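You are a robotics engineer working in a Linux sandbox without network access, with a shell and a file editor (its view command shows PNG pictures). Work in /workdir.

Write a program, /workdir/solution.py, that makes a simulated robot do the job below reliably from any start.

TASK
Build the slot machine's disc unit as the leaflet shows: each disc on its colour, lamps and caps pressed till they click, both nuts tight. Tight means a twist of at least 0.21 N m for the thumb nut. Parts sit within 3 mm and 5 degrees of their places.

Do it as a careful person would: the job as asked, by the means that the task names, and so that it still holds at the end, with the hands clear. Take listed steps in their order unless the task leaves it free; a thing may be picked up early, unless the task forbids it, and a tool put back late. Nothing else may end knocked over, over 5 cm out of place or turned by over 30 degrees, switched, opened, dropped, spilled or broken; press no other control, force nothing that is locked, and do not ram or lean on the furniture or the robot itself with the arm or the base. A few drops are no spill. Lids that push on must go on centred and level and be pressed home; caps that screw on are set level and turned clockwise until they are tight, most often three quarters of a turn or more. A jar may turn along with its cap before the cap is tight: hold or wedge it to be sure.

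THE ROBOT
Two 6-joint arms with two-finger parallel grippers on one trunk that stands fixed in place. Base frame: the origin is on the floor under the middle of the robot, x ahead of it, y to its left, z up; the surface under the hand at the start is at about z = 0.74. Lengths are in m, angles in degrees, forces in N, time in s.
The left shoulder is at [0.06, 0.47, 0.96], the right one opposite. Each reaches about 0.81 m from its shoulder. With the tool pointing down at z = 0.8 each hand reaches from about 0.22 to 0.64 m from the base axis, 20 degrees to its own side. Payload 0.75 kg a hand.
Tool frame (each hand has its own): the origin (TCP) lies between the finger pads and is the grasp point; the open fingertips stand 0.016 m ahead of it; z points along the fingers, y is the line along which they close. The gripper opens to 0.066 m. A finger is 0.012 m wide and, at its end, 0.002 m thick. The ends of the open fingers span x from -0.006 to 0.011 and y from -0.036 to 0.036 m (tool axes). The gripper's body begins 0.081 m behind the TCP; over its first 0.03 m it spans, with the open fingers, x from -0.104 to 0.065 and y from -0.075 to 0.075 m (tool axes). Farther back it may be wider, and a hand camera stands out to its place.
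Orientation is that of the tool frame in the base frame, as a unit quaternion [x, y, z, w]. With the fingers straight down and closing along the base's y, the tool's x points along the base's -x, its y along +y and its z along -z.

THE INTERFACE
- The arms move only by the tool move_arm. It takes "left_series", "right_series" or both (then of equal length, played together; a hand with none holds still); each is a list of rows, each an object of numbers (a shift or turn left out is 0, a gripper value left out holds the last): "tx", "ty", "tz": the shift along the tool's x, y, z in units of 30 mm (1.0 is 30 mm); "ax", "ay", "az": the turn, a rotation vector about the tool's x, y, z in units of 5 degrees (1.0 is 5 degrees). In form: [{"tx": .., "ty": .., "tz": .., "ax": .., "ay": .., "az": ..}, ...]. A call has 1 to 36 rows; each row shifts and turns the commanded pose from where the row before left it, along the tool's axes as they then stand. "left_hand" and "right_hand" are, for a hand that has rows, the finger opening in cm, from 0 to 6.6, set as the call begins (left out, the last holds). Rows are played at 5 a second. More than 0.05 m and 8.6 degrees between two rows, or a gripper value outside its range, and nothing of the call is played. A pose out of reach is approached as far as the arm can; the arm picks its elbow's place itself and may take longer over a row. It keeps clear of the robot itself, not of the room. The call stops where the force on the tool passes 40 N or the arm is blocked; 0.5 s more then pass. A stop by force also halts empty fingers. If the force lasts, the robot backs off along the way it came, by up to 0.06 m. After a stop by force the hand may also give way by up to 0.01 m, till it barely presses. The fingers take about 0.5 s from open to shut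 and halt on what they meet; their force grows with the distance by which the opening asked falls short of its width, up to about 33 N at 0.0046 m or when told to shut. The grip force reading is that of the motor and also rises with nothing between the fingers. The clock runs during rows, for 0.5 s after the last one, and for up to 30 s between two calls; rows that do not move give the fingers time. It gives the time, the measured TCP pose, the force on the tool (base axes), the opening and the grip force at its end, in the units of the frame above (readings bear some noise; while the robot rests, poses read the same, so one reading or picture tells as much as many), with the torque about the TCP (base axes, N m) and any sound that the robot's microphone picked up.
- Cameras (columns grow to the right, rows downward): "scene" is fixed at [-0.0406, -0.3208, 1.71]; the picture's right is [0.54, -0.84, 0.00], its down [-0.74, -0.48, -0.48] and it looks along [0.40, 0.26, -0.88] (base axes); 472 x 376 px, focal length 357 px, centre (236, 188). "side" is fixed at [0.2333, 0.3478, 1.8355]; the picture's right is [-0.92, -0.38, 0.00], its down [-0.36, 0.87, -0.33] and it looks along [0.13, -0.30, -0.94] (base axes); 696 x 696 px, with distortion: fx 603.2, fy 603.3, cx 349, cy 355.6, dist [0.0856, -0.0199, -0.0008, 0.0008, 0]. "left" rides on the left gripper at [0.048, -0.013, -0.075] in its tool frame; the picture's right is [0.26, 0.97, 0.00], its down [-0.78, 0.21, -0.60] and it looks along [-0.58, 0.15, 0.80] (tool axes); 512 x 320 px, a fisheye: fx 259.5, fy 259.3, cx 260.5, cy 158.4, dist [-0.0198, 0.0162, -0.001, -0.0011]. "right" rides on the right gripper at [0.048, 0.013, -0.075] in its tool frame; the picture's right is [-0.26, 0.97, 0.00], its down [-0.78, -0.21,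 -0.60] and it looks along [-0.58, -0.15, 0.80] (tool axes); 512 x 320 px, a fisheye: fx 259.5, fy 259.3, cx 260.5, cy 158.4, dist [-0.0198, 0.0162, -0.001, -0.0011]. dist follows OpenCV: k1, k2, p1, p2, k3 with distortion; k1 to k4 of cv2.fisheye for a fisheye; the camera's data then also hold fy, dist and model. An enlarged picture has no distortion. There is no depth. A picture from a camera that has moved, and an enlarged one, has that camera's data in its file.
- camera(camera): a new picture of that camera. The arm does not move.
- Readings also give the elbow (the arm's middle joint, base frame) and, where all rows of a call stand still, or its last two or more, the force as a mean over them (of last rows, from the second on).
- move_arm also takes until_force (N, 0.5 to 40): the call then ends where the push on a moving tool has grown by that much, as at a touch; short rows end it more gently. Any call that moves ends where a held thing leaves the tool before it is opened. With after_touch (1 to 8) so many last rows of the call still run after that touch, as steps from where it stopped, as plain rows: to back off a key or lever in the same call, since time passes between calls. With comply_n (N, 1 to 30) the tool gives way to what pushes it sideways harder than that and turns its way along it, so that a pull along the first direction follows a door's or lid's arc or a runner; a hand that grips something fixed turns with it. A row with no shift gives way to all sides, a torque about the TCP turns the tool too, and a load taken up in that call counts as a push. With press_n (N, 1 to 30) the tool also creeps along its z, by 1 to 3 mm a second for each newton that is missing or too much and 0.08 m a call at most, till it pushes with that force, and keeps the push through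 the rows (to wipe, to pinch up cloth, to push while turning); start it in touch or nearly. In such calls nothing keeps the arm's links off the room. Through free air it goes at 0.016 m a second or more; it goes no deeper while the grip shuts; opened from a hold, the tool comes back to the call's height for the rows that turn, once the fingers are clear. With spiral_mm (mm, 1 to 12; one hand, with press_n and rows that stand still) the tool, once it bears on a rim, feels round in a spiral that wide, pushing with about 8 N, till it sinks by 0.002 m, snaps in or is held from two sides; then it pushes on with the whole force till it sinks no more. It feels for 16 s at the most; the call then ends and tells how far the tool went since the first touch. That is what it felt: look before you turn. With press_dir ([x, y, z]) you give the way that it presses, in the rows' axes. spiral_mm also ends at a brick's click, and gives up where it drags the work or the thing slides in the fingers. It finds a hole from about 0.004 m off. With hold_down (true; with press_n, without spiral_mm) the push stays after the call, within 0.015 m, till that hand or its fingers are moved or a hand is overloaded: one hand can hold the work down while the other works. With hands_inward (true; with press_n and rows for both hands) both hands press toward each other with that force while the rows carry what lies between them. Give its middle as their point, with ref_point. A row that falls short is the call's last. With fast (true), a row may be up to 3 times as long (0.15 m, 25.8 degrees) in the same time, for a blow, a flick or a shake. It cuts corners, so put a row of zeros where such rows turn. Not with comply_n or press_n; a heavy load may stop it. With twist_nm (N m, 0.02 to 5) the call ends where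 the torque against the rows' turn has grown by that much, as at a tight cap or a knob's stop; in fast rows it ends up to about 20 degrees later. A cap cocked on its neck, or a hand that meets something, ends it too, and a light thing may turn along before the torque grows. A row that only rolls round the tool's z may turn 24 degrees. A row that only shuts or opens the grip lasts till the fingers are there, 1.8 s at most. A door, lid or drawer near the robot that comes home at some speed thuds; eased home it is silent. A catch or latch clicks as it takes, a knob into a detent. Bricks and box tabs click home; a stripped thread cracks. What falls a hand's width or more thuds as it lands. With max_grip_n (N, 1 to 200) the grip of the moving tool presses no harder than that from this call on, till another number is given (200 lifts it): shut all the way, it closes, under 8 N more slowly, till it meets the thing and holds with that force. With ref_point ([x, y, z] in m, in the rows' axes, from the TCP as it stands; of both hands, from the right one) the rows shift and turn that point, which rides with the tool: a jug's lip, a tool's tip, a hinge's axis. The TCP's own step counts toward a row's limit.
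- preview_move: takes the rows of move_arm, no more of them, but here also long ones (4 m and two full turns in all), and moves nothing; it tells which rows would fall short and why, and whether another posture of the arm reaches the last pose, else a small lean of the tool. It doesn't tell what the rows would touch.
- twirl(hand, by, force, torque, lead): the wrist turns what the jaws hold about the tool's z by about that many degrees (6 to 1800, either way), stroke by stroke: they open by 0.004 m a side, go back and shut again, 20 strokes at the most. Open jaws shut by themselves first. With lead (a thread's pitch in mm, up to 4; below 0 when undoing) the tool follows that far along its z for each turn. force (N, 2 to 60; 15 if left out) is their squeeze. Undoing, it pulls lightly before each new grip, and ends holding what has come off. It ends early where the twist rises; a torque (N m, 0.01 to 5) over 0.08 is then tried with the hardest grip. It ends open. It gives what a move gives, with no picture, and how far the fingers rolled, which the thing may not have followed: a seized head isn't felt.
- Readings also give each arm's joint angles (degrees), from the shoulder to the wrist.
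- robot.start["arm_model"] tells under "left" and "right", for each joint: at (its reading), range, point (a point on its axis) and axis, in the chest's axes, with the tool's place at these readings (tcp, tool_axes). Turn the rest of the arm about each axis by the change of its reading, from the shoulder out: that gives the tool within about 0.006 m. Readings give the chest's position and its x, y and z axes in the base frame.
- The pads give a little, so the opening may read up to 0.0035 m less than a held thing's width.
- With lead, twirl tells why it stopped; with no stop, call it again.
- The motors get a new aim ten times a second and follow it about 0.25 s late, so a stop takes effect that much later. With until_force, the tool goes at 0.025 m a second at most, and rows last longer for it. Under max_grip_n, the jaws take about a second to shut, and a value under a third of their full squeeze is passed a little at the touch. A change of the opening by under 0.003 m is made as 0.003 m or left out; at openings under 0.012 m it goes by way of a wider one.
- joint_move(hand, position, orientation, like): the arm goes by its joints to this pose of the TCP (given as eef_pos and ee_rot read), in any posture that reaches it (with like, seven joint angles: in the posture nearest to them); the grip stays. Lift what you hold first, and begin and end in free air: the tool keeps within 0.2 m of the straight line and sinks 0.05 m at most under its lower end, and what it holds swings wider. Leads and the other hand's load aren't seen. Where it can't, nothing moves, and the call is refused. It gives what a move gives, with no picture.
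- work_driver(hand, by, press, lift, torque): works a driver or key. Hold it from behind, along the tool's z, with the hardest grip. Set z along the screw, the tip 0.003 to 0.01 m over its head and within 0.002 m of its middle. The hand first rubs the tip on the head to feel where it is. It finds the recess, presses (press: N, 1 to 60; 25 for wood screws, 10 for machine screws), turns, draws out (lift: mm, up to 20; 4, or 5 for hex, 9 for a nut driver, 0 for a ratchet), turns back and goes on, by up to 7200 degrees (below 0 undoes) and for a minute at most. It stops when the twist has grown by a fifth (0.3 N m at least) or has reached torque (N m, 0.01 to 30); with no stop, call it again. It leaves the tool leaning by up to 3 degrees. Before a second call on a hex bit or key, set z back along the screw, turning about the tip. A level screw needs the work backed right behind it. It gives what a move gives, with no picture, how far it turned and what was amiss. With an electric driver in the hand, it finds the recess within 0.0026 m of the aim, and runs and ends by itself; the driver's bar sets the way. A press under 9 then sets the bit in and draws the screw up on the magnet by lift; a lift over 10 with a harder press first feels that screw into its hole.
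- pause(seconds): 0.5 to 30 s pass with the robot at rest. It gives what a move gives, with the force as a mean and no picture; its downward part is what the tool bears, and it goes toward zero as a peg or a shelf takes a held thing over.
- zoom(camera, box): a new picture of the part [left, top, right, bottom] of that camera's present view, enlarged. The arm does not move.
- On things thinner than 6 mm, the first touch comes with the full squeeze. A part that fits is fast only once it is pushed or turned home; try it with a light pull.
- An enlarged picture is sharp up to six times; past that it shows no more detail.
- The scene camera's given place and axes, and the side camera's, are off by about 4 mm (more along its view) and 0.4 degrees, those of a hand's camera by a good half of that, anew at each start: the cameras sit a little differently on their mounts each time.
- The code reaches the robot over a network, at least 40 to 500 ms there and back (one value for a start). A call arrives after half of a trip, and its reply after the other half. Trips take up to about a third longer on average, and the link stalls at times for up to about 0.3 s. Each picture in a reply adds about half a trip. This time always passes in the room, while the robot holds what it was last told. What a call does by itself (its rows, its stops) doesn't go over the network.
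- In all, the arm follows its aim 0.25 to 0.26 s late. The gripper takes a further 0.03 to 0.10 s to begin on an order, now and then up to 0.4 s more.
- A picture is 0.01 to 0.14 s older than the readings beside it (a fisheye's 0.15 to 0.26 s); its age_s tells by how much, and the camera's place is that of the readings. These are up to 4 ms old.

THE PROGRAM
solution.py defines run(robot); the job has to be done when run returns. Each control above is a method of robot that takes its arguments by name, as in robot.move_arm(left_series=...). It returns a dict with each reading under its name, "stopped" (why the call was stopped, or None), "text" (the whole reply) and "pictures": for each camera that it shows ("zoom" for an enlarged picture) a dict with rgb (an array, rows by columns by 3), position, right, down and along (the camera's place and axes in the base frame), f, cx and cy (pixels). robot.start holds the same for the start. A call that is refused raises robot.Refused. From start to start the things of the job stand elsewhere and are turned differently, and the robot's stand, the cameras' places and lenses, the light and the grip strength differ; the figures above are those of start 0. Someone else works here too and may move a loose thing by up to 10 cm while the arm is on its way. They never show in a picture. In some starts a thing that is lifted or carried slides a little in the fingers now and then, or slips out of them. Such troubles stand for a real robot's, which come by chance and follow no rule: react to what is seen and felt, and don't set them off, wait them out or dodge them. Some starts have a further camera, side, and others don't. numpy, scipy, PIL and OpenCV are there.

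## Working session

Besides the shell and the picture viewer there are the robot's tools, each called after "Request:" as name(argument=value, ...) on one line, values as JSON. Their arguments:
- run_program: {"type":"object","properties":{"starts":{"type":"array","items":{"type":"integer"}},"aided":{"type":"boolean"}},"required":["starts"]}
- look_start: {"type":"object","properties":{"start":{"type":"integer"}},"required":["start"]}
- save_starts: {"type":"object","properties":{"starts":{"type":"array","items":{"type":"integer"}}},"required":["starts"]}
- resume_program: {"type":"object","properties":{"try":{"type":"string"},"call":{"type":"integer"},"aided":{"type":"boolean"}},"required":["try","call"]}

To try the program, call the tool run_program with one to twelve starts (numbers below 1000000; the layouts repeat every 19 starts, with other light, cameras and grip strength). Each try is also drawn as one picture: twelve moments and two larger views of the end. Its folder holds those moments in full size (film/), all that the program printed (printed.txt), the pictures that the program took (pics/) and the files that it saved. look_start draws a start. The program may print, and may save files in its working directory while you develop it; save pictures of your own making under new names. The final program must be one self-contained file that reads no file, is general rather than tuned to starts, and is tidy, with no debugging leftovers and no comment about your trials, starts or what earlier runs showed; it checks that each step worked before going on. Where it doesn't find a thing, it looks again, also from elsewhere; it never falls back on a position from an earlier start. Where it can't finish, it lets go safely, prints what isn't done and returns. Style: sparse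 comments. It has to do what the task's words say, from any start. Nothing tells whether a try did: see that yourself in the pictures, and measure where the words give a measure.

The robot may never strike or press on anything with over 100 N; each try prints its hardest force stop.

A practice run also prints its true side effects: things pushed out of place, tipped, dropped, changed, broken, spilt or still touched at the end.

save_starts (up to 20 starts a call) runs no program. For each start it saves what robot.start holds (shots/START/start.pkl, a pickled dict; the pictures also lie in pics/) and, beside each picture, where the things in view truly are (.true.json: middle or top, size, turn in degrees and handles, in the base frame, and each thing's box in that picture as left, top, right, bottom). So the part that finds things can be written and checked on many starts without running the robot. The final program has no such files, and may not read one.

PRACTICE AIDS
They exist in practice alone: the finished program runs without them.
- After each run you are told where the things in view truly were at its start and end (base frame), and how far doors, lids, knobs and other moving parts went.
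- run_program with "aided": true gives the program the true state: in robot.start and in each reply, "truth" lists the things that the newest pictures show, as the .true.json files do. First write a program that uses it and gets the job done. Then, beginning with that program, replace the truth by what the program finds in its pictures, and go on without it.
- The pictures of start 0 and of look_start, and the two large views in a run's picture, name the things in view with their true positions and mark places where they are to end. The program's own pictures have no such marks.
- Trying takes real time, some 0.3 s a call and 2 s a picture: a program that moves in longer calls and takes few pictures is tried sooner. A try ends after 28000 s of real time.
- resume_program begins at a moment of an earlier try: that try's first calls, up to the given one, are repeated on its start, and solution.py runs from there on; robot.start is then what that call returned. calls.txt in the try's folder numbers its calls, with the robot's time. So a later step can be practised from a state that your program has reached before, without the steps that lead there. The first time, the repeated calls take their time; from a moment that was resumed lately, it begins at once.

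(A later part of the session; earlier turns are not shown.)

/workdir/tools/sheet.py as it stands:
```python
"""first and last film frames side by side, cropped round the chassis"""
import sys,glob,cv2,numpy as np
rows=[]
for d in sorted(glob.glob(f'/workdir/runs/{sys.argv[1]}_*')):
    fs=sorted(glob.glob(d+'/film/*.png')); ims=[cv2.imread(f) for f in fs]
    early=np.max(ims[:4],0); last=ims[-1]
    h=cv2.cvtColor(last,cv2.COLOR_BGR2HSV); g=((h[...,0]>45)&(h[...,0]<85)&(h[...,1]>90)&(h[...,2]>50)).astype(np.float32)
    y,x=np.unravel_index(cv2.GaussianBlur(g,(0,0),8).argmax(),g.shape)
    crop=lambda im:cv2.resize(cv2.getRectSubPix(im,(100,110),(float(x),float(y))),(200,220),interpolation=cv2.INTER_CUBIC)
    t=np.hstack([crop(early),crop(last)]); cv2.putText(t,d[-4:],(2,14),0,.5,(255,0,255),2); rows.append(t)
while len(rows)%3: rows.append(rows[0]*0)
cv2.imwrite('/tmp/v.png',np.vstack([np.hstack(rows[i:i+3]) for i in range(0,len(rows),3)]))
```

View /tmp/v.png

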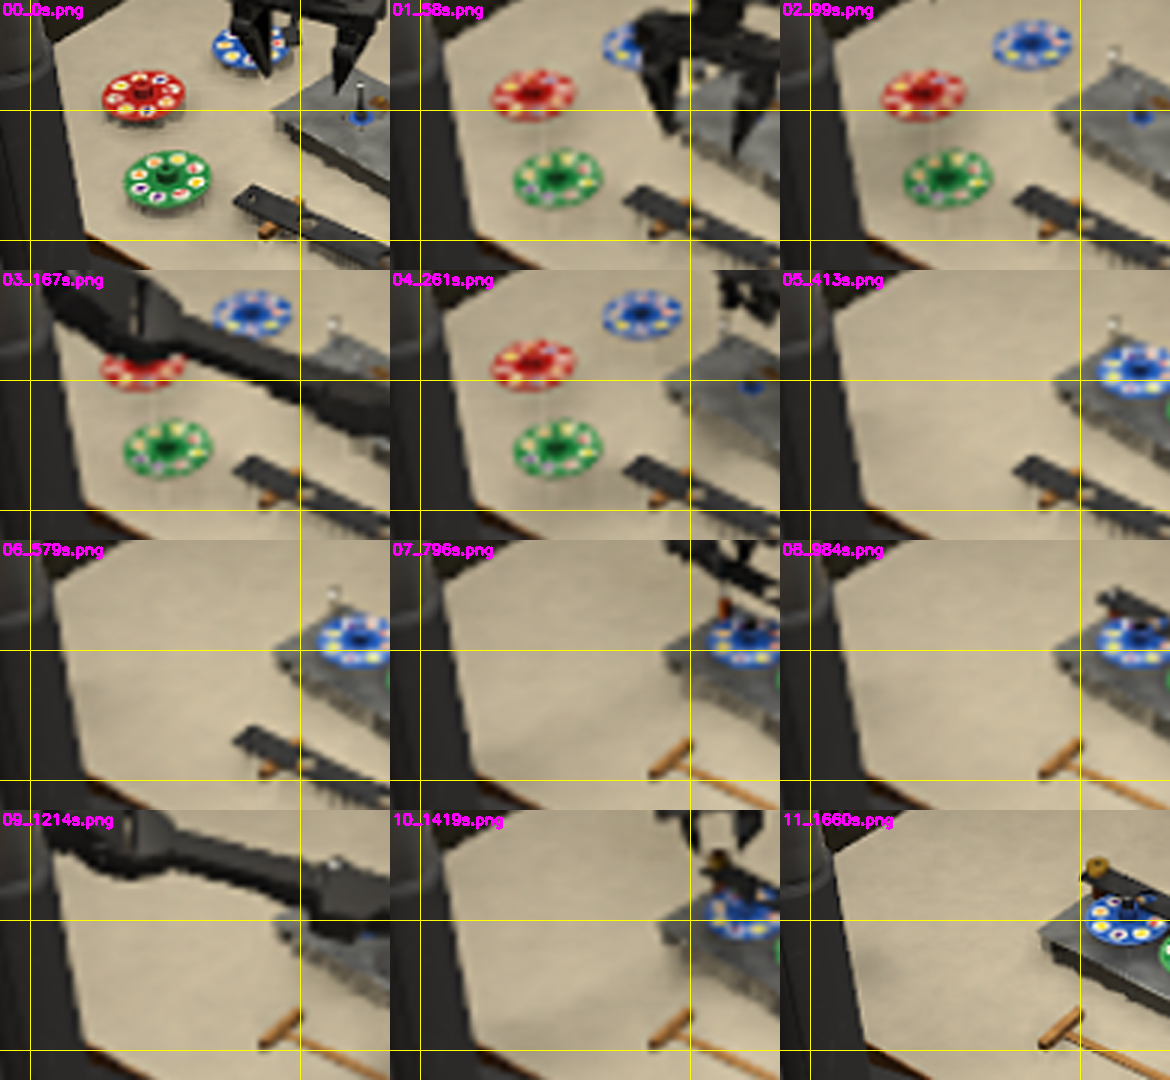

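Request:
run_program(starts=[1112,1113,1114,1115,1116,1117,1118,1119,1120,1121,1122,1123])

```text
start 1112: the program ran to its end; ended at 1250 s after 793 calls; force stops 0; side effects: none; picture: runs/050_start1112/film.png
truly, at the start (base frame, m): disc chassis middle [0.413, -0.095, 0.781], turned -96.0 degrees; fruit disc middle [0.338, 0.408, 0.755], turned -156.0 degrees; fruit disc middle [0.354, 0.267, 0.755], turned -92.0 degrees; fruit disc middle [0.611, 0.157, 0.755], turned -110.0 degrees; window bar middle [0.254, -0.072, 0.757], turned -92.0 degrees; spacer middle [0.344, -0.368, 0.758], turned -103.0 degrees; spacer middle [0.32, -0.47, 0.758], turned -103.0 degrees; lamp middle [0.441, -0.391, 0.753], turned -103.0 degrees; hub cap middle [0.393, -0.38, 0.752], turned -103.0 degrees; lamp middle [0.43, -0.442, 0.753], turned -103.0 degrees; hub cap middle [0.381, -0.43, 0.752], turned -103.0 degrees; lamp middle [0.418, -0.492, 0.753], turned -103.0 degrees; hub cap middle [0.369, -0.481, 0.752], turned -103.0 degrees; thumb nut middle [0.295, -0.357, 0.751], turned -103.0 degrees; thumb nut middle [0.272, -0.458, 0.751], turned -103.0 degrees; wooden rest middle [0.254, -0.072, 0.747], turned -92.0 degrees
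truly, at the end (base frame, m): disc chassis middle [0.411, -0.095, 0.781], turned -96.0 degrees; fruit disc middle [0.427, 0.014, 0.798], turned 95.0 degrees; fruit disc middle [0.415, -0.095, 0.798], turned -160.0 degrees; fruit disc middle [0.402, -0.204, 0.798], turned -176.0 degrees; window bar middle [0.38, -0.091, 0.804], turned -96.0 degrees; spacer middle [0.401, 0.092, 0.787], turned -6.0 degrees; spacer middle [0.36, -0.275, 0.787], turned -73.0 degrees; lamp middle [0.393, 0.018, 0.783], turned -1.0 degrees; hub cap middle [0.427, 0.014, 0.822], turned -6.0 degrees; lamp middle [0.381, -0.091, 0.783], turned -81.0 degrees; hub cap middle [0.414, -0.095, 0.822], turned -65.0 degrees; lamp middle [0.368, -0.201, 0.783], turned -89.0 degrees; hub cap middle [0.402, -0.204, 0.822], turned -64.0 degrees; thumb nut middle [0.401, 0.093, 0.814], turned -30.0 degrees; thumb nut middle [0.36, -0.275, 0.814], turned -49.0 degrees; parts tray middle [0.356, -0.425, 0.746], turned -103.0 degrees
Trouble: the lamp is not where it was
Nut tightened with 0.32 N m.
Nut tightened with 0.34 N m.
The disc unit is built.

start 1113: the program ran to its end; ended at 1297 s after 849 calls; force stops 0; side effects: none; picture: runs/050_start1113/film.png
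truly, at the start (base frame, m): disc chassis middle [0.498, 0.004, 0.781], turned -95.0 degrees; fruit disc middle [0.316, 0.47, 0.755], turned -97.0 degrees; fruit disc middle [0.285, 0.235, 0.755], turned -59.0 degrees; fruit disc middle [0.539, 0.34, 0.755], turned -20.0 degrees; window bar middle [0.284, -0.049, 0.757], turned -80.0 degrees; spacer middle [0.537, -0.298, 0.758], turned -101.0 degrees; spacer middle [0.517, -0.401, 0.758], turned -101.0 degrees; lamp middle [0.635, -0.317, 0.753], turned -101.0 degrees; hub cap middle [0.586, -0.308, 0.752], turned -101.0 degrees; lamp middle [0.625, -0.368, 0.753], turned -101.0 degrees; hub cap middle [0.576, -0.359, 0.752], turned -101.0 degrees; lamp middle [0.615, -0.419, 0.753], turned -101.0 degrees; hub cap middle [0.566, -0.41, 0.752], turned -101.0 degrees; thumb nut middle [0.487, -0.289, 0.751], turned -101.0 degrees; thumb nut middle [0.468, -0.391, 0.751], turned -101.0 degrees; wooden rest middle [0.284, -0.049, 0.747], turned -80.0 degrees
truly, at the end (base frame, m): disc chassis middle [0.497, 0.004, 0.781], turned -95.0 degrees; fruit disc middle [0.51, 0.113, 0.798], turned -60.0 degrees; fruit disc middle [0.5, 0.004, 0.798], turned 1.0 degrees; fruit disc middle [0.491, -0.105, 0.798], turned -95.0 degrees; window bar middle [0.466, 0.007, 0.804], turned -95.0 degrees; spacer middle [0.451, -0.177, 0.787], turned -82.0 degrees; spacer middle [0.482, 0.191, 0.787], turned -12.0 degrees; lamp middle [0.466, 0.007, 0.783], turned -66.0 degrees; hub cap middle [0.5, 0.004, 0.822], turned -26.0 degrees; lamp middle [0.457, -0.103, 0.783], turned -70.0 degrees; hub cap middle [0.51, 0.114, 0.822], turned -20.0 degrees; lamp middle [0.476, 0.116, 0.783], turned -16.0 degrees; hub cap middle [0.491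, -0.106, 0.822], turned -68.0 degrees; thumb nut middle [0.482, 0.191, 0.814], turned -12.0 degrees; thumb nut middle [0.451, -0.178, 0.814], turned -50.0 degrees; parts tray middle [0.551, -0.354, 0.746], turned -101.0 degrees
Nut tightened with 0.34 N m.
Nut tightened with 0.33 N m.
The disc unit is built.

start 1114: the program ran to its end; ended at 1321 s after 865 calls; force stops 0; side effects: none; picture: runs/050_start1114/film.png
truly, at the start (base frame, m): disc chassis middle [0.418, -0.034, 0.781], turned -94.0 degrees; fruit disc middle [0.524, 0.477, 0.755], turned 134.0 degrees; fruit disc middle [0.456, 0.339, 0.755], turned -5.0 degrees; fruit disc middle [0.679, 0.269, 0.755], turned -81.0 degrees; window bar middle [0.261, 0.011, 0.757], turned -106.0 degrees; spacer middle [0.275, -0.321, 0.758], turned -103.0 degrees; spacer middle [0.252, -0.422, 0.758], turned -103.0 degrees; lamp middle [0.373, -0.343, 0.753], turned -103.0 degrees; hub cap middle [0.324, -0.332, 0.752], turned -103.0 degrees; lamp middle [0.361, -0.394, 0.753], turned -103.0 degrees; hub cap middle [0.312, -0.383, 0.752], turned -103.0 degrees; lamp middle [0.349, -0.445, 0.753], turned -103.0 degrees; hub cap middle [0.301, -0.433, 0.752], turned -103.0 degrees; thumb nut middle [0.227, -0.309, 0.751], turned -103.0 degrees; thumb nut middle [0.203, -0.411, 0.751], turned -103.0 degrees; wooden rest middle [0.261, 0.011, 0.747], turned -106.0 degrees
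truly, at the end (base frame, m): disc chassis middle [0.415, -0.036, 0.781], turned -95.0 degrees; fruit disc middle [0.428, 0.074, 0.798], turned 86.0 degrees; fruit disc middle [0.418, -0.036, 0.798], turned 16.0 degrees; fruit disc middle [0.409, -0.146, 0.798], turned -86.0 degrees; window bar middle [0.384, -0.032, 0.804], turned -95.0 degrees; spacer middle [0.4, 0.151, 0.787], turned -61.0 degrees; spacer middle [0.369, -0.218, 0.787], turned -77.0 degrees; lamp middle [0.394, 0.077, 0.783], turned -130.0 degrees; hub cap middle [0.427, 0.074, 0.822], turned -136.0 degrees; lamp middle [0.384, -0.033, 0.783], turned -95.0 degrees; hub cap middle [0.418, -0.036, 0.822], turned -160.0 degrees; lamp middle [0.375, -0.143, 0.783], turned -94.0 degrees; hub cap middle [0.409, -0.146, 0.822], turned -70.0 degrees; thumb nut middle [0.4, 0.151, 0.814], turned -25.0 degrees; thumb nut middle [0.369, -0.217, 0.814], turned -46.0 degrees; parts tray middle [0.288, -0.377, 0.746], turned -103.0 degrees
Nut tightened with 0.36 N m.
Nut tightened with 0.34 N m.
The disc unit is built.

start 1115: the program ran to its end; ended at 1273 s after 998 calls; force stops 0; side effects: none; picture: runs/050_start1115/film.png
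truly, at the start (base frame, m): disc chassis middle [0.493, -0.036, 0.781], turned -91.0 degrees; fruit disc middle [0.59, 0.46, 0.755], turned -60.0 degrees; fruit disc middle [0.519, 0.298, 0.755], turned -155.0 degrees; fruit disc middle [0.691, 0.246, 0.755], turned -71.0 degrees; window bar middle [0.337, -0.01, 0.757], turned -95.0 degrees; spacer middle [0.331, -0.325, 0.758], turned -101.0 degrees; spacer middle [0.311, -0.427, 0.758], turned -101.0 degrees; lamp middle [0.429, -0.345, 0.753], turned -101.0 degrees; hub cap middle [0.38, -0.335, 0.752], turned -101.0 degrees; lamp middle [0.419, -0.396, 0.753], turned -101.0 degrees; hub cap middle [0.37, -0.386, 0.752], turned -101.0 degrees; lamp middle [0.409, -0.447, 0.753], turned -101.0 degrees; hub cap middle [0.36, -0.437, 0.752], turned -101.0 degrees; thumb nut middle [0.282, -0.315, 0.751], turned -101.0 degrees; thumb nut middle [0.262, -0.417, 0.751], turned -101.0 degrees; wooden rest middle [0.337, -0.01, 0.747], turned -95.0 degrees
truly, at the end (base frame, m): disc chassis middle [0.491, -0.037, 0.781], turned -91.0 degrees; fruit disc middle [0.497, 0.073, 0.798], turned -102.0 degrees; fruit disc middle [0.494, -0.037, 0.798], turned -139.0 degrees; fruit disc middle [0.491, -0.147, 0.798], turned -164.0 degrees; window bar middle [0.459, -0.035, 0.804], turned -92.0 degrees; spacer middle [0.464, 0.149, 0.787], turned -66.0 degrees; spacer middle [0.455, -0.221, 0.787], turned -80.0 degrees; lamp middle [0.46, -0.036, 0.783], turned -116.0 degrees; hub cap middle [0.497, 0.073, 0.822], turned -116.0 degrees; lamp middle [0.457, -0.146, 0.783], turned -90.0 degrees; hub cap middle [0.494, -0.037, 0.822], turned 3.0 degrees; lamp middle [0.463, 0.074, 0.783], turned -14.0 degrees; hub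 cap middle [0.491, -0.147, 0.822], turned -75.0 degrees; thumb nut middle [0.464, 0.149, 0.814], turned -147.0 degrees; thumb nut middle [0.455, -0.221, 0.814], turned -62.0 degrees; parts tray middle [0.345, -0.381, 0.746], turned -101.0 degrees
Nut tightened with 0.30 N m.
Nut tightened with 0.31 N m.
The disc unit is built.

start 1116: the program ran to its end; ended at 1247 s after 841 calls; force stops 0; side effects: none; picture: runs/050_start1116/film.png
truly, at the start (base frame, m): disc chassis middle [0.361, 0.062, 0.781], turned -84.0 degrees; fruit disc middle [0.426, 0.504, 0.755], turned 99.0 degrees; fruit disc middle [0.25, 0.411, 0.755], turned 24.0 degrees; fruit disc middle [0.514, 0.38, 0.755], turned 6.0 degrees; window bar middle [0.22, 0.116, 0.757], turned -90.0 degrees; spacer middle [0.36, -0.283, 0.758], turned -50.0 degrees; spacer middle [0.427, -0.363, 0.758], turned -50.0 degrees; lamp middle [0.437, -0.219, 0.753], turned -50.0 degrees; hub cap middle [0.399, -0.251, 0.752], turned -50.0 degrees; lamp middle [0.471, -0.259, 0.753], turned -50.0 degrees; hub cap middle [0.432, -0.291, 0.752], turned -50.0 degrees; lamp middle [0.504, -0.299, 0.753], turned -50.0 degrees; hub cap middle [0.465, -0.331, 0.752], turned -50.0 degrees; thumb nut middle [0.322, -0.315, 0.751], turned -50.0 degrees; thumb nut middle [0.389, -0.395, 0.751], turned -50.0 degrees; wooden rest middle [0.22, 0.116, 0.747], turned -90.0 degrees
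truly, at the end (base frame, m): disc chassis middle [0.36, 0.062, 0.781], turned -84.0 degrees; fruit disc middle [0.352, 0.171, 0.798], turned 49.0 degrees; fruit disc middle [0.364, 0.062, 0.798], turned -58.0 degrees; fruit disc middle [0.375, -0.047, 0.798], turned 9.0 degrees; window bar middle [0.329, 0.059, 0.804], turned -84.0 degrees; spacer middle [0.348, -0.125, 0.787], turned -47.0 degrees; spacer middle [0.31, 0.243, 0.787], turned 11.0 degrees; lamp middle [0.341, -0.051, 0.783], turned -42.0 degrees; hub cap middle [0.375, -0.047, 0.822], turned -29.0 degrees; lamp middle [0.329, 0.058, 0.783], turned 3.0 degrees; hub cap middle [0.352, 0.171, 0.822], turned 35.0 degrees; lamp middle [0.318, 0.168, 0.783], turned 42.0 degrees; hub cap middle [0.363, 0.062, 0.822], turned 36.0 degrees; thumb nut middle [0.349, -0.126, 0.814], turned -8.0 degrees; thumb nut middle [0.31, 0.242, 0.814], turned -54.0 degrees; parts tray middle [0.413, -0.307, 0.746], turned -50.0 degrees
Trouble: the lamp is not where it was
Nut tightened with 0.33 N m.
Nut tightened with 0.33 N m.
The disc unit is built.

start 1117: the program ran to its end; ended at 1327 s after 797 calls; force stops 0; side effects: none; picture: runs/050_start1117/film.png
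truly, at the start (base frame, m): disc chassis middle [0.402, -0.066, 0.781], turned -98.0 degrees; fruit disc middle [0.587, 0.323, 0.755], turned 78.0 degrees; fruit disc middle [0.401, 0.237, 0.755], turned -71.0 degrees; fruit disc middle [0.612, 0.183, 0.755], turned 88.0 degrees; window bar middle [0.251, -0.039, 0.757], turned -102.0 degrees; spacer middle [0.249, -0.323, 0.758], turned -92.0 degrees; spacer middle [0.246, -0.427, 0.758], turned -92.0 degrees; lamp middle [0.349, -0.326, 0.753], turned -92.0 degrees; hub cap middle [0.299, -0.324, 0.752], turned -92.0 degrees; lamp middle [0.347, -0.378, 0.753], turned -92.0 degrees; hub cap middle [0.297, -0.376, 0.752], turned -92.0 degrees; lamp middle [0.346, -0.429, 0.753], turned -92.0 degrees; hub cap middle [0.296, -0.428, 0.752], turned -92.0 degrees; thumb nut middle [0.199, -0.321, 0.751], turned -92.0 degrees; thumb nut middle [0.196, -0.425, 0.751], turned -92.0 degrees; wooden rest middle [0.251, -0.039, 0.747], turned -102.0 degrees
truly, at the end (base frame, m): disc chassis middle [0.401, -0.066, 0.781], turned -98.0 degrees; fruit disc middle [0.419, 0.043, 0.798], turned 43.0 degrees; fruit disc middle [0.404, -0.066, 0.798], turned -34.0 degrees; fruit disc middle [0.389, -0.175, 0.798], turned 96.0 degrees; window bar middle [0.371, -0.062, 0.804], turned -98.0 degrees; spacer middle [0.395, 0.122, 0.787], turned -143.0 degrees; spacer middle [0.345, -0.245, 0.787], turned -70.0 degrees; lamp middle [0.385, 0.047, 0.783], turned -136.0 degrees; hub cap middle [0.418, 0.043, 0.822], turned 7.0 degrees; lamp middle [0.37, -0.062, 0.783], turned -89.0 degrees; hub cap middle [0.404, -0.066, 0.822], turned -65.0 degrees; lamp middle [0.355, -0.171, 0.783], turned -85.0 degrees; hub cap middle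 [0.389, -0.175, 0.822], turned -60.0 degrees; thumb nut middle [0.395, 0.122, 0.814], turned -18.0 degrees; thumb nut middle [0.345, -0.245, 0.814], turned -33.0 degrees; parts tray middle [0.273, -0.375, 0.746], turned -92.0 degrees
Nut tightened with 0.33 N m.
Nut tightened with 0.33 N m.
The disc unit is built.

start 1118: the program ran to its end; ended at 1362 s after 965 calls; force stops 0; side effects: none; picture: runs/050_start1118/film.png
truly, at the start (base frame, m): disc chassis middle [0.465, 0.082, 0.781], turned -90.0 degrees; fruit disc middle [0.346, 0.513, 0.755], turned -114.0 degrees; fruit disc middle [0.383, 0.371, 0.755], turned -37.0 degrees; fruit disc middle [0.602, 0.443, 0.755], turned 76.0 degrees; window bar middle [0.315, 0.078, 0.757], turned -92.0 degrees; spacer middle [0.41, -0.214, 0.758], turned -109.0 degrees; spacer middle [0.377, -0.313, 0.758], turned -109.0 degrees; lamp middle [0.505, -0.246, 0.753], turned -109.0 degrees; hub cap middle [0.457, -0.23, 0.752], turned -109.0 degrees; lamp middle [0.488, -0.295, 0.753], turned -109.0 degrees; hub cap middle [0.441, -0.28, 0.752], turned -109.0 degrees; lamp middle [0.472, -0.345, 0.753], turned -109.0 degrees; hub cap middle [0.424, -0.329, 0.752], turned -109.0 degrees; thumb nut middle [0.363, -0.198, 0.751], turned -109.0 degrees; thumb nut middle [0.33, -0.297, 0.751], turned -109.0 degrees; wooden rest middle [0.315, 0.078, 0.747], turned -92.0 degrees
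truly, at the end (base frame, m): disc chassis middle [0.459, 0.082, 0.781], turned -88.0 degrees; fruit disc middle [0.459, 0.193, 0.798], turned -155.0 degrees; fruit disc middle [0.462, 0.082, 0.798], turned -77.0 degrees; fruit disc middle [0.465, -0.027, 0.798], turned 72.0 degrees; window bar middle [0.428, 0.081, 0.804], turned -88.0 degrees; spacer middle [0.422, 0.267, 0.787], turned -50.0 degrees; spacer middle [0.433, -0.104, 0.787], turned -105.0 degrees; lamp middle [0.424, 0.191, 0.783], turned -33.0 degrees; hub cap middle [0.465, -0.027, 0.822], turned -138.0 degrees; lamp middle [0.431, -0.029, 0.783], turned -79.0 degrees; hub cap middle [0.458, 0.192, 0.822], turned -47.0 degrees; lamp middle [0.428, 0.081, 0.783], turned -121.0 degrees; hub cap middle [0.462, 0.082, 0.822], turned -120.0 degrees; thumb nut middle [0.422, 0.266, 0.814], turned -112.0 degrees; thumb nut middle [0.433, -0.103, 0.814], turned -73.0 degrees; parts tray middle [0.417, -0.272, 0.746], turned -109.0 degrees
Trouble: the lamp is not where it was
Nut tightened with 0.27 N m.
Nut tightened with 0.32 N m.
The disc unit is built.

start 1119: the program ran to its end; ended at 1268 s after 790 calls; force stops 0; side effects: none; picture: runs/050_start1119/film.png
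truly, at the start (base frame, m): disc chassis middle [0.424, 0.022, 0.781], turned -100.0 degrees; fruit disc middle [0.37, 0.465, 0.755], turned 151.0 degrees; fruit disc middle [0.34, 0.318, 0.755], turned 108.0 degrees; fruit disc middle [0.529, 0.387, 0.755], turned 113.0 degrees; window bar middle [0.243, 0.04, 0.757], turned -90.0 degrees; spacer middle [0.349, -0.272, 0.758], turned -102.0 degrees; spacer middle [0.327, -0.374, 0.758], turned -102.0 degrees; lamp middle [0.447, -0.293, 0.753], turned -102.0 degrees; hub cap middle [0.398, -0.283, 0.752], turned -102.0 degrees; lamp middle [0.436, -0.344, 0.753], turned -102.0 degrees; hub cap middle [0.387, -0.333, 0.752], turned -102.0 degrees; lamp middle [0.425, -0.395, 0.753], turned -102.0 degrees; hub cap middle [0.376, -0.384, 0.752], turned -102.0 degrees; thumb nut middle [0.3, -0.262, 0.751], turned -102.0 degrees; thumb nut middle [0.278, -0.363, 0.751], turned -102.0 degrees; wooden rest middle [0.243, 0.04, 0.747], turned -90.0 degrees
truly, at the end (base frame, m): disc chassis middle [0.423, 0.022, 0.781], turned -100.0 degrees; fruit disc middle [0.444, 0.13, 0.798], turned 117.0 degrees; fruit disc middle [0.426, 0.021, 0.798], turned 146.0 degrees; fruit disc middle [0.408, -0.087, 0.798], turned 110.0 degrees; window bar middle [0.393, 0.026, 0.804], turned -100.0 degrees; spacer middle [0.424, 0.209, 0.787], turned -37.0 degrees; spacer middle [0.362, -0.155, 0.787], turned -90.0 degrees; lamp middle [0.393, 0.027, 0.783], turned -127.0 degrees; hub cap middle [0.426, 0.021, 0.822], turned -6.0 degrees; lamp middle [0.374, -0.082, 0.783], turned -82.0 degrees; hub cap middle [0.445, 0.13, 0.822], turned -38.0 degrees; lamp middle [0.411, 0.135, 0.783], turned -97.0 degrees; hub cap middle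 [0.408, -0.087, 0.822], turned -69.0 degrees; thumb nut middle [0.424, 0.209, 0.814], turned -27.0 degrees; thumb nut middle [0.362, -0.156, 0.814], turned -61.0 degrees; parts tray middle [0.363, -0.328, 0.746], turned -102.0 degrees
Nut tightened with 0.34 N m.
Nut tightened with 0.40 N m.
The disc unit is built.

start 1120: the program ran to its end; ended at 1349 s after 928 calls; force stops 0; side effects: none; picture: runs/050_start1120/film.png
truly, at the start (base frame, m): disc chassis middle [0.522, 0.049, 0.781], turned -108.0 degrees; fruit disc middle [0.494, 0.525, 0.755], turned -17.0 degrees; fruit disc middle [0.411, 0.373, 0.755], turned -71.0 degrees; fruit disc middle [0.578, 0.372, 0.755], turned -79.0 degrees; window bar middle [0.352, 0.076, 0.757], turned -100.0 degrees; spacer middle [0.344, -0.223, 0.758], turned -96.0 degrees; spacer middle [0.332, -0.327, 0.758], turned -96.0 degrees; lamp middle [0.443, -0.234, 0.753], turned -96.0 degrees; hub cap middle [0.393, -0.229, 0.752], turned -96.0 degrees; lamp middle [0.437, -0.286, 0.753], turned -96.0 degrees; hub cap middle [0.388, -0.281, 0.752], turned -96.0 degrees; lamp middle [0.432, -0.338, 0.753], turned -96.0 degrees; hub cap middle [0.382, -0.332, 0.752], turned -96.0 degrees; thumb nut middle [0.294, -0.218, 0.751], turned -96.0 degrees; thumb nut middle [0.283, -0.321, 0.751], turned -96.0 degrees; wooden rest middle [0.352, 0.076, 0.747], turned -100.0 degrees
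truly, at the end (base frame, m): disc chassis middle [0.521, 0.049, 0.781], turned -108.0 degrees; fruit disc middle [0.558, 0.153, 0.798], turned -11.0 degrees; fruit disc middle [0.524, 0.048, 0.798], turned -158.0 degrees; fruit disc middle [0.489, -0.057, 0.798], turned -73.0 degrees; window bar middle [0.491, 0.059, 0.804], turned -108.0 degrees; spacer middle [0.549, 0.234, 0.787], turned -48.0 degrees; spacer middle [0.434, -0.117, 0.787], turned -95.0 degrees; lamp middle [0.492, 0.059, 0.783], turned -123.0 degrees; hub cap middle [0.558, 0.153, 0.822], turned -46.0 degrees; lamp middle [0.526, 0.163, 0.783], turned -38.0 degrees; hub cap middle [0.49, -0.057, 0.822], turned -146.0 degrees; lamp middle [0.458, -0.046, 0.783], turned -39.0 degrees; hub cap middle [0.524, 0.048, 0.822], turned -116.0 degrees; thumb nut middle [0.549, 0.234, 0.814], turned -97.0 degrees; thumb nut middle [0.434, -0.117, 0.814], turned -64.0 degrees; parts tray middle [0.363, -0.278, 0.746], turned -96.0 degrees
Nut tightened with 0.40 N m.
Nut tightened with 0.37 N m.
The disc unit is built.

start 1121: the program ran to its end; ended at 1394 s after 906 calls; force stops 0; side effects: none; picture: runs/050_start1121/film.png
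truly, at the start (base frame, m): disc chassis middle [0.503, -0.001, 0.781], turned 83.0 degrees; fruit disc middle [0.73, 0.376, 0.755], turned 157.0 degrees; fruit disc middle [0.429, 0.376, 0.755], turned 133.0 degrees; fruit disc middle [0.568, 0.274, 0.755], turned 166.0 degrees; window bar middle [0.34, 0.092, 0.757], turned -107.0 degrees; spacer middle [0.324, -0.281, 0.758], turned -114.0 degrees; spacer middle [0.282, -0.376, 0.758], turned -114.0 degrees; lamp middle [0.416, -0.322, 0.753], turned -114.0 degrees; hub cap middle [0.37, -0.301, 0.752], turned -114.0 degrees; lamp middle [0.395, -0.369, 0.753], turned -114.0 degrees; hub cap middle [0.349, -0.349, 0.752], turned -114.0 degrees; lamp middle [0.374, -0.417, 0.753], turned -114.0 degrees; hub cap middle [0.328, -0.397, 0.752], turned -114.0 degrees; thumb nut middle [0.279, -0.261, 0.751], turned -114.0 degrees; thumb nut middle [0.237, -0.356, 0.751], turned -114.0 degrees; wooden rest middle [0.34, 0.092, 0.747], turned -107.0 degrees
truly, at the end (base frame, m): disc chassis middle [0.502, -0.001, 0.781], turned 84.0 degrees; fruit disc middle [0.486, -0.11, 0.798], turned 81.0 degrees; fruit disc middle [0.499, -0.001, 0.798], turned 159.0 degrees; fruit disc middle [0.511, 0.109, 0.798], turned 149.0 degrees; window bar middle [0.533, -0.004, 0.804], turned -96.0 degrees; spacer middle [0.553, 0.179, 0.787], turned -40.0 degrees; lamp middle [0.52, -0.113, 0.783], turned -96.0 degrees; hub cap middle [0.486, -0.11, 0.822], turned -102.0 degrees; lamp middle [0.545, 0.105, 0.783], turned -12.0 degrees; hub cap middle [0.499, 0.0, 0.822], turned -30.0 degrees; lamp middle [0.532, -0.004, 0.783], turned -4.0 degrees; hub cap middle [0.511, 0.109, 0.822], turned -41.0 degrees; thumb nut middle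 [0.512, -0.188, 0.814], turned -102.0 degrees; thumb nut middle [0.553, 0.18, 0.814], turned 43.0 degrees; parts tray middle [0.326, -0.339, 0.746], turned -114.0 degrees; wooden rest middle [0.34, 0.092, 0.747], turned -108.0 degrees
Nut tightened with 0.34 N m.
Trouble: the nut is not where it was
Nut tightened with 0.34 N m.
The disc unit is built.

start 1122: the program ran to its end; ended at 1352 s after 878 calls; force stops 0; side effects: none; picture: runs/050_start1122/film.png
truly, at the start (base frame, m): disc chassis middle [0.459, 0.101, 0.781], turned -85.0 degrees; fruit disc middle [0.387, 0.534, 0.755], turned -45.0 degrees; fruit disc middle [0.451, 0.385, 0.755], turned -171.0 degrees; fruit disc middle [0.669, 0.403, 0.755], turned 39.0 degrees; window bar middle [0.295, 0.173, 0.757], turned -77.0 degrees; spacer middle [0.515, -0.178, 0.758], turned -95.0 degrees; spacer middle [0.506, -0.281, 0.758], turned -95.0 degrees; lamp middle [0.614, -0.186, 0.753], turned -95.0 degrees; hub cap middle [0.564, -0.182, 0.752], turned -95.0 degrees; lamp middle [0.61, -0.237, 0.753], turned -95.0 degrees; hub cap middle [0.56, -0.233, 0.752], turned -95.0 degrees; lamp middle [0.606, -0.289, 0.753], turned -95.0 degrees; hub cap middle [0.556, -0.285, 0.752], turned -95.0 degrees; thumb nut middle [0.465, -0.174, 0.751], turned -95.0 degrees; thumb nut middle [0.457, -0.277, 0.751], turned -95.0 degrees; wooden rest middle [0.295, 0.173, 0.747], turned -77.0 degrees
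truly, at the end (base frame, m): disc chassis middle [0.458, 0.101, 0.781], turned -85.0 degrees; fruit disc middle [0.451, 0.211, 0.798], turned -91.0 degrees; fruit disc middle [0.461, 0.101, 0.798], turned 159.0 degrees; fruit disc middle [0.47, -0.008, 0.798], turned -3.0 degrees; window bar middle [0.427, 0.099, 0.804], turned -85.0 degrees; spacer middle [0.443, -0.086, 0.787], turned -97.0 degrees; spacer middle [0.411, 0.283, 0.787], turned -24.0 degrees; lamp middle [0.427, 0.098, 0.783], turned -35.0 degrees; hub cap middle [0.47, -0.008, 0.822], turned -62.0 degrees; lamp middle [0.436, -0.011, 0.783], turned -66.0 degrees; hub cap middle [0.461, 0.101, 0.822], turned -20.0 degrees; lamp middle [0.417, 0.208, 0.783], turned -13.0 degrees; hub cap middle [0.451, 0.211, 0.822], turned -29.0 degrees; thumb nut middle [0.411, 0.282, 0.814], turned -20.0 degrees; thumb nut middle [0.443, -0.086, 0.814], turned -53.0 degrees; wooden rest middle [0.295, 0.173, 0.747], turned -77.0 degrees
Nut tightened with 0.38 N m.
Nut tightened with 0.36 N m.
The disc unit is built.

start 1123: the program ran to its end; ended at 1217 s after 827 calls; force stops 0; side effects: none; picture: runs/050_start1123/film.png
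truly, at the start (base frame, m): disc chassis middle [0.461, 0.061, 0.781], turned -97.0 degrees; fruit disc middle [0.323, 0.527, 0.755], turned 84.0 degrees; fruit disc middle [0.286, 0.358, 0.755], turned -8.0 degrees; fruit disc middle [0.533, 0.414, 0.755], turned 68.0 degrees; window bar middle [0.257, 0.019, 0.757], turned -75.0 degrees; spacer middle [0.476, -0.301, 0.758], turned -53.0 degrees; spacer middle [0.538, -0.384, 0.758], turned -53.0 degrees; lamp middle [0.556, -0.241, 0.753], turned -53.0 degrees; hub cap middle [0.516, -0.271, 0.752], turned -53.0 degrees; lamp middle [0.587, -0.283, 0.753], turned -53.0 degrees; hub cap middle [0.547, -0.313, 0.752], turned -53.0 degrees; lamp middle [0.618, -0.324, 0.753], turned -53.0 degrees; hub cap middle [0.578, -0.354, 0.752], turned -53.0 degrees; thumb nut middle [0.436, -0.331, 0.751], turned -53.0 degrees; thumb nut middle [0.498, -0.414, 0.751], turned -53.0 degrees; wooden rest middle [0.257, 0.019, 0.747], turned -75.0 degrees
truly, at the end (base frame, m): disc chassis middle [0.46, 0.061, 0.781], turned -97.0 degrees; fruit disc middle [0.477, 0.17, 0.798], turned 35.0 degrees; fruit disc middle [0.463, 0.061, 0.798], turned -103.0 degrees; fruit disc middle [0.448, -0.048, 0.798], turned -24.0 degrees; window bar middle [0.428, 0.066, 0.804], turned -97.0 degrees; spacer middle [0.454, 0.249, 0.787], turned 30.0 degrees; spacer middle [0.405, -0.118, 0.787], turned -33.0 degrees; lamp middle [0.443, 0.174, 0.783], turned 32.0 degrees; hub cap middle [0.448, -0.048, 0.822], turned -30.0 degrees; lamp middle [0.429, 0.065, 0.783], turned 28.0 degrees; hub cap middle [0.463, 0.061, 0.822], turned -64.0 degrees; lamp middle [0.415, -0.044, 0.783], turned -33.0 degrees; hub cap middle [0.477, 0.17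, 0.822], turned 31.0 degrees; thumb nut middle [0.405, -0.118, 0.814], turned -3.0 degrees; thumb nut middle [0.453, 0.249, 0.814], turned 59.0 degrees; parts tray middle [0.527, -0.328, 0.746], turned -53.0 degrees
Nut tightened with 0.34 N m.
Nut tightened with 0.35 N m.
The disc unit is built.
```

```bash
cd /workdir && cmp solution.py /tmp/final_v3.py && cmp solution.py runs/050_start1123/solution.py && echo same && python3 tools/sheet.py 050; grep -n -E "open\(|pickle|truth|imwrite|\.save\(|np\.load" solution.py; grep -n "^import\|^from" solution.py; grep -c "#" solution.py; grep -h Trouble runs/049_*/printed.txt runs/050_*/printed.txt | sort | uniq -c; grep -l "not where it was" runs/049_*/printed.txt runs/050_*/printed.txt | wc -l
```

```text
same
6:from contextlib import suppress
7:from functools import cached_property
8:from itertools import chain, permutations, product
9:from types import SimpleNamespace
11:import cv2
12:import numpy as np
13:from numpy.linalg import inv, norm
14:from scipy.ndimage import maximum_filter1d
15:from scipy.spatial import ConvexHull
16:from scipy.spatial.transform import Rotation
16
      1 Trouble: the bar is not where it was
      1 Trouble: the cap is not where it was
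      1 Trouble: the green disc has slipped
      1 Trouble: the hand does not get to the cap
      6 Trouble: the lamp is not where it was
      2 Trouble: the nut is not where it was
9
```

View /tmp/v.png

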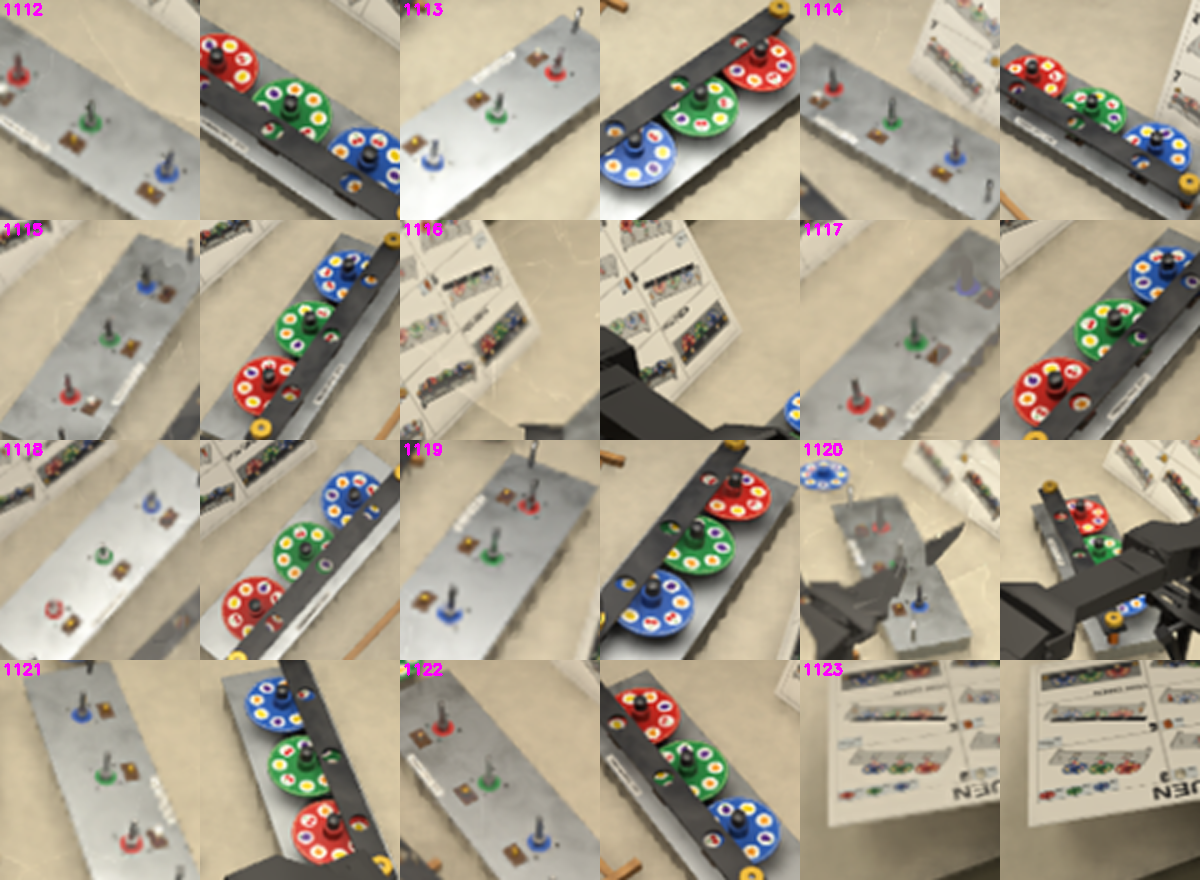

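```bash
cd /workdir && python3 - <<'E'
import glob,cv2,numpy as np
rows=[]
for s in (1116,1123):
    fs=sorted(glob.glob(f'runs/050_start{s}/film/*.png'))
    t=[]
    for i in (0,2,4,6,8,11):
        c=cv2.resize(cv2.imread(fs[i])[20:380,80:560],(420,315)); cv2.putText(c,f'{s} '+fs[i].split('/')[-1],(2,14),0,.5,(255,0,255),2); t.append(c)
    rows+= [np.hstack(t[:3]),np.hstack(t[3:])]
cv2.imwrite('/tmp/v2.png',np.vstack(rows))
E
ls runs/049_start1106/film runs/050_start1121/film; ls runs/049_start1106/pics | grep png | tr '\n' ' ' | cut -c1-1500; echo; ls runs/050_start1121/pics | grep png | tail -30 | tr '\n' ' '
```

```text
runs/049_start1106/film:
00_0s.png
01_44s.png
02_100s.png
03_139s.png
04_225s.png
05_311s.png
06_475s.png
07_655s.png
08_813s.png
09_951s.png
10_1170s.png
11_1342s.png

runs/050_start1121/film:
00_0s.png
01_45s.png
02_96s.png
03_141s.png
04_218s.png
05_308s.png
06_480s.png
07_662s.png
08_819s.png
09_960s.png
10_1190s.png
11_1394s.png
000_left.png 000_right.png 000_scene.png 000_side.png 003_zoom.png 004_zoom.png 007_zoom.png 009_zoom.png 012_zoom.png 014_zoom.png 018_zoom.png 020_zoom.png 023_zoom.png 025_zoom.png 029_left.png 030_zoom.png 031_zoom.png 033_zoom.png 034_zoom.png 036_right.png 037_zoom.png 039_zoom.png 040_zoom.png 041_zoom.png 042_zoom.png 043_zoom.png 044_zoom.png 045_zoom.png 046_zoom.png 047_zoom.png 048_zoom.png 051_left.png 055_right.png 059_left.png 061_right.png 062_zoom.png 063_zoom.png 066_zoom.png 075_zoom.png 082_zoom.png 097_zoom.png 112_zoom.png 126_zoom.png 142_zoom.png 154_zoom.png 163_zoom.png 166_zoom.png 174_zoom.png 180_zoom.png 185_zoom.png 193_zoom.png 196_zoom.png 201_zoom.png 207_zoom.png 211_zoom.png 219_zoom.png 223_zoom.png 232_zoom.png 238_zoom.png 245_zoom.png 254_zoom.png 256_zoom.png 261_zoom.png 267_zoom.png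 281_zoom.png 289_zoom.png 292_zoom.png 297_zoom.png 302_zoom.png 307_zoom.png 314_zoom.png 320_zoom.png 325_zoom.png 329_zoom.png 338_zoom.png 340_zoom.png 349_zoom.png 354_zoom.png 368_zoom.png 376_zoom.png 378_zoom.png 384_zoom.png 389_zoom.png 393_zoom.png 400_zoom.png 409_zoom.png 411_zoom.png 419_zoom.png 425_zoom.png 435_zoom.png 443_zoom.png 445_zoom.png 458_zoom.png 460_zoom.png 465_zoom.png 471_zoom.png 475_zoom.png 482_zoom.png 487_zoom.png 493_zoom.png 500_zoom.png 509_zoom.png 512_zoom.png 521_zoom.png 526_zoom.png 533_zoom.png 542_zoom.png 545_zoom.png 546_left.png 550_left.png 552_right.png 553_zoom.png 554_zoom.png 556_zoom.png 558_zoom.png

617_zoom.png 630_zoom.png 642_zoom.png 655_zoom.png 671_zoom.png 683_zoom.png 736_zoom.png 769_zoom.png 772_zoom.png 775_right.png 776_zoom.png 777_zoom.png 779_zoom.png 782_zoom.png 787_zoom.png 792_zoom.png 796_zoom.png 803_zoom.png 814_zoom.png 820_zoom.png 830_zoom.png 837_zoom.png 849_zoom.png 862_zoom.png 874_zoom.png 887_zoom.png 899_zoom.png 911_zoom.png 933_zoom.png 965_zoom.png 
```

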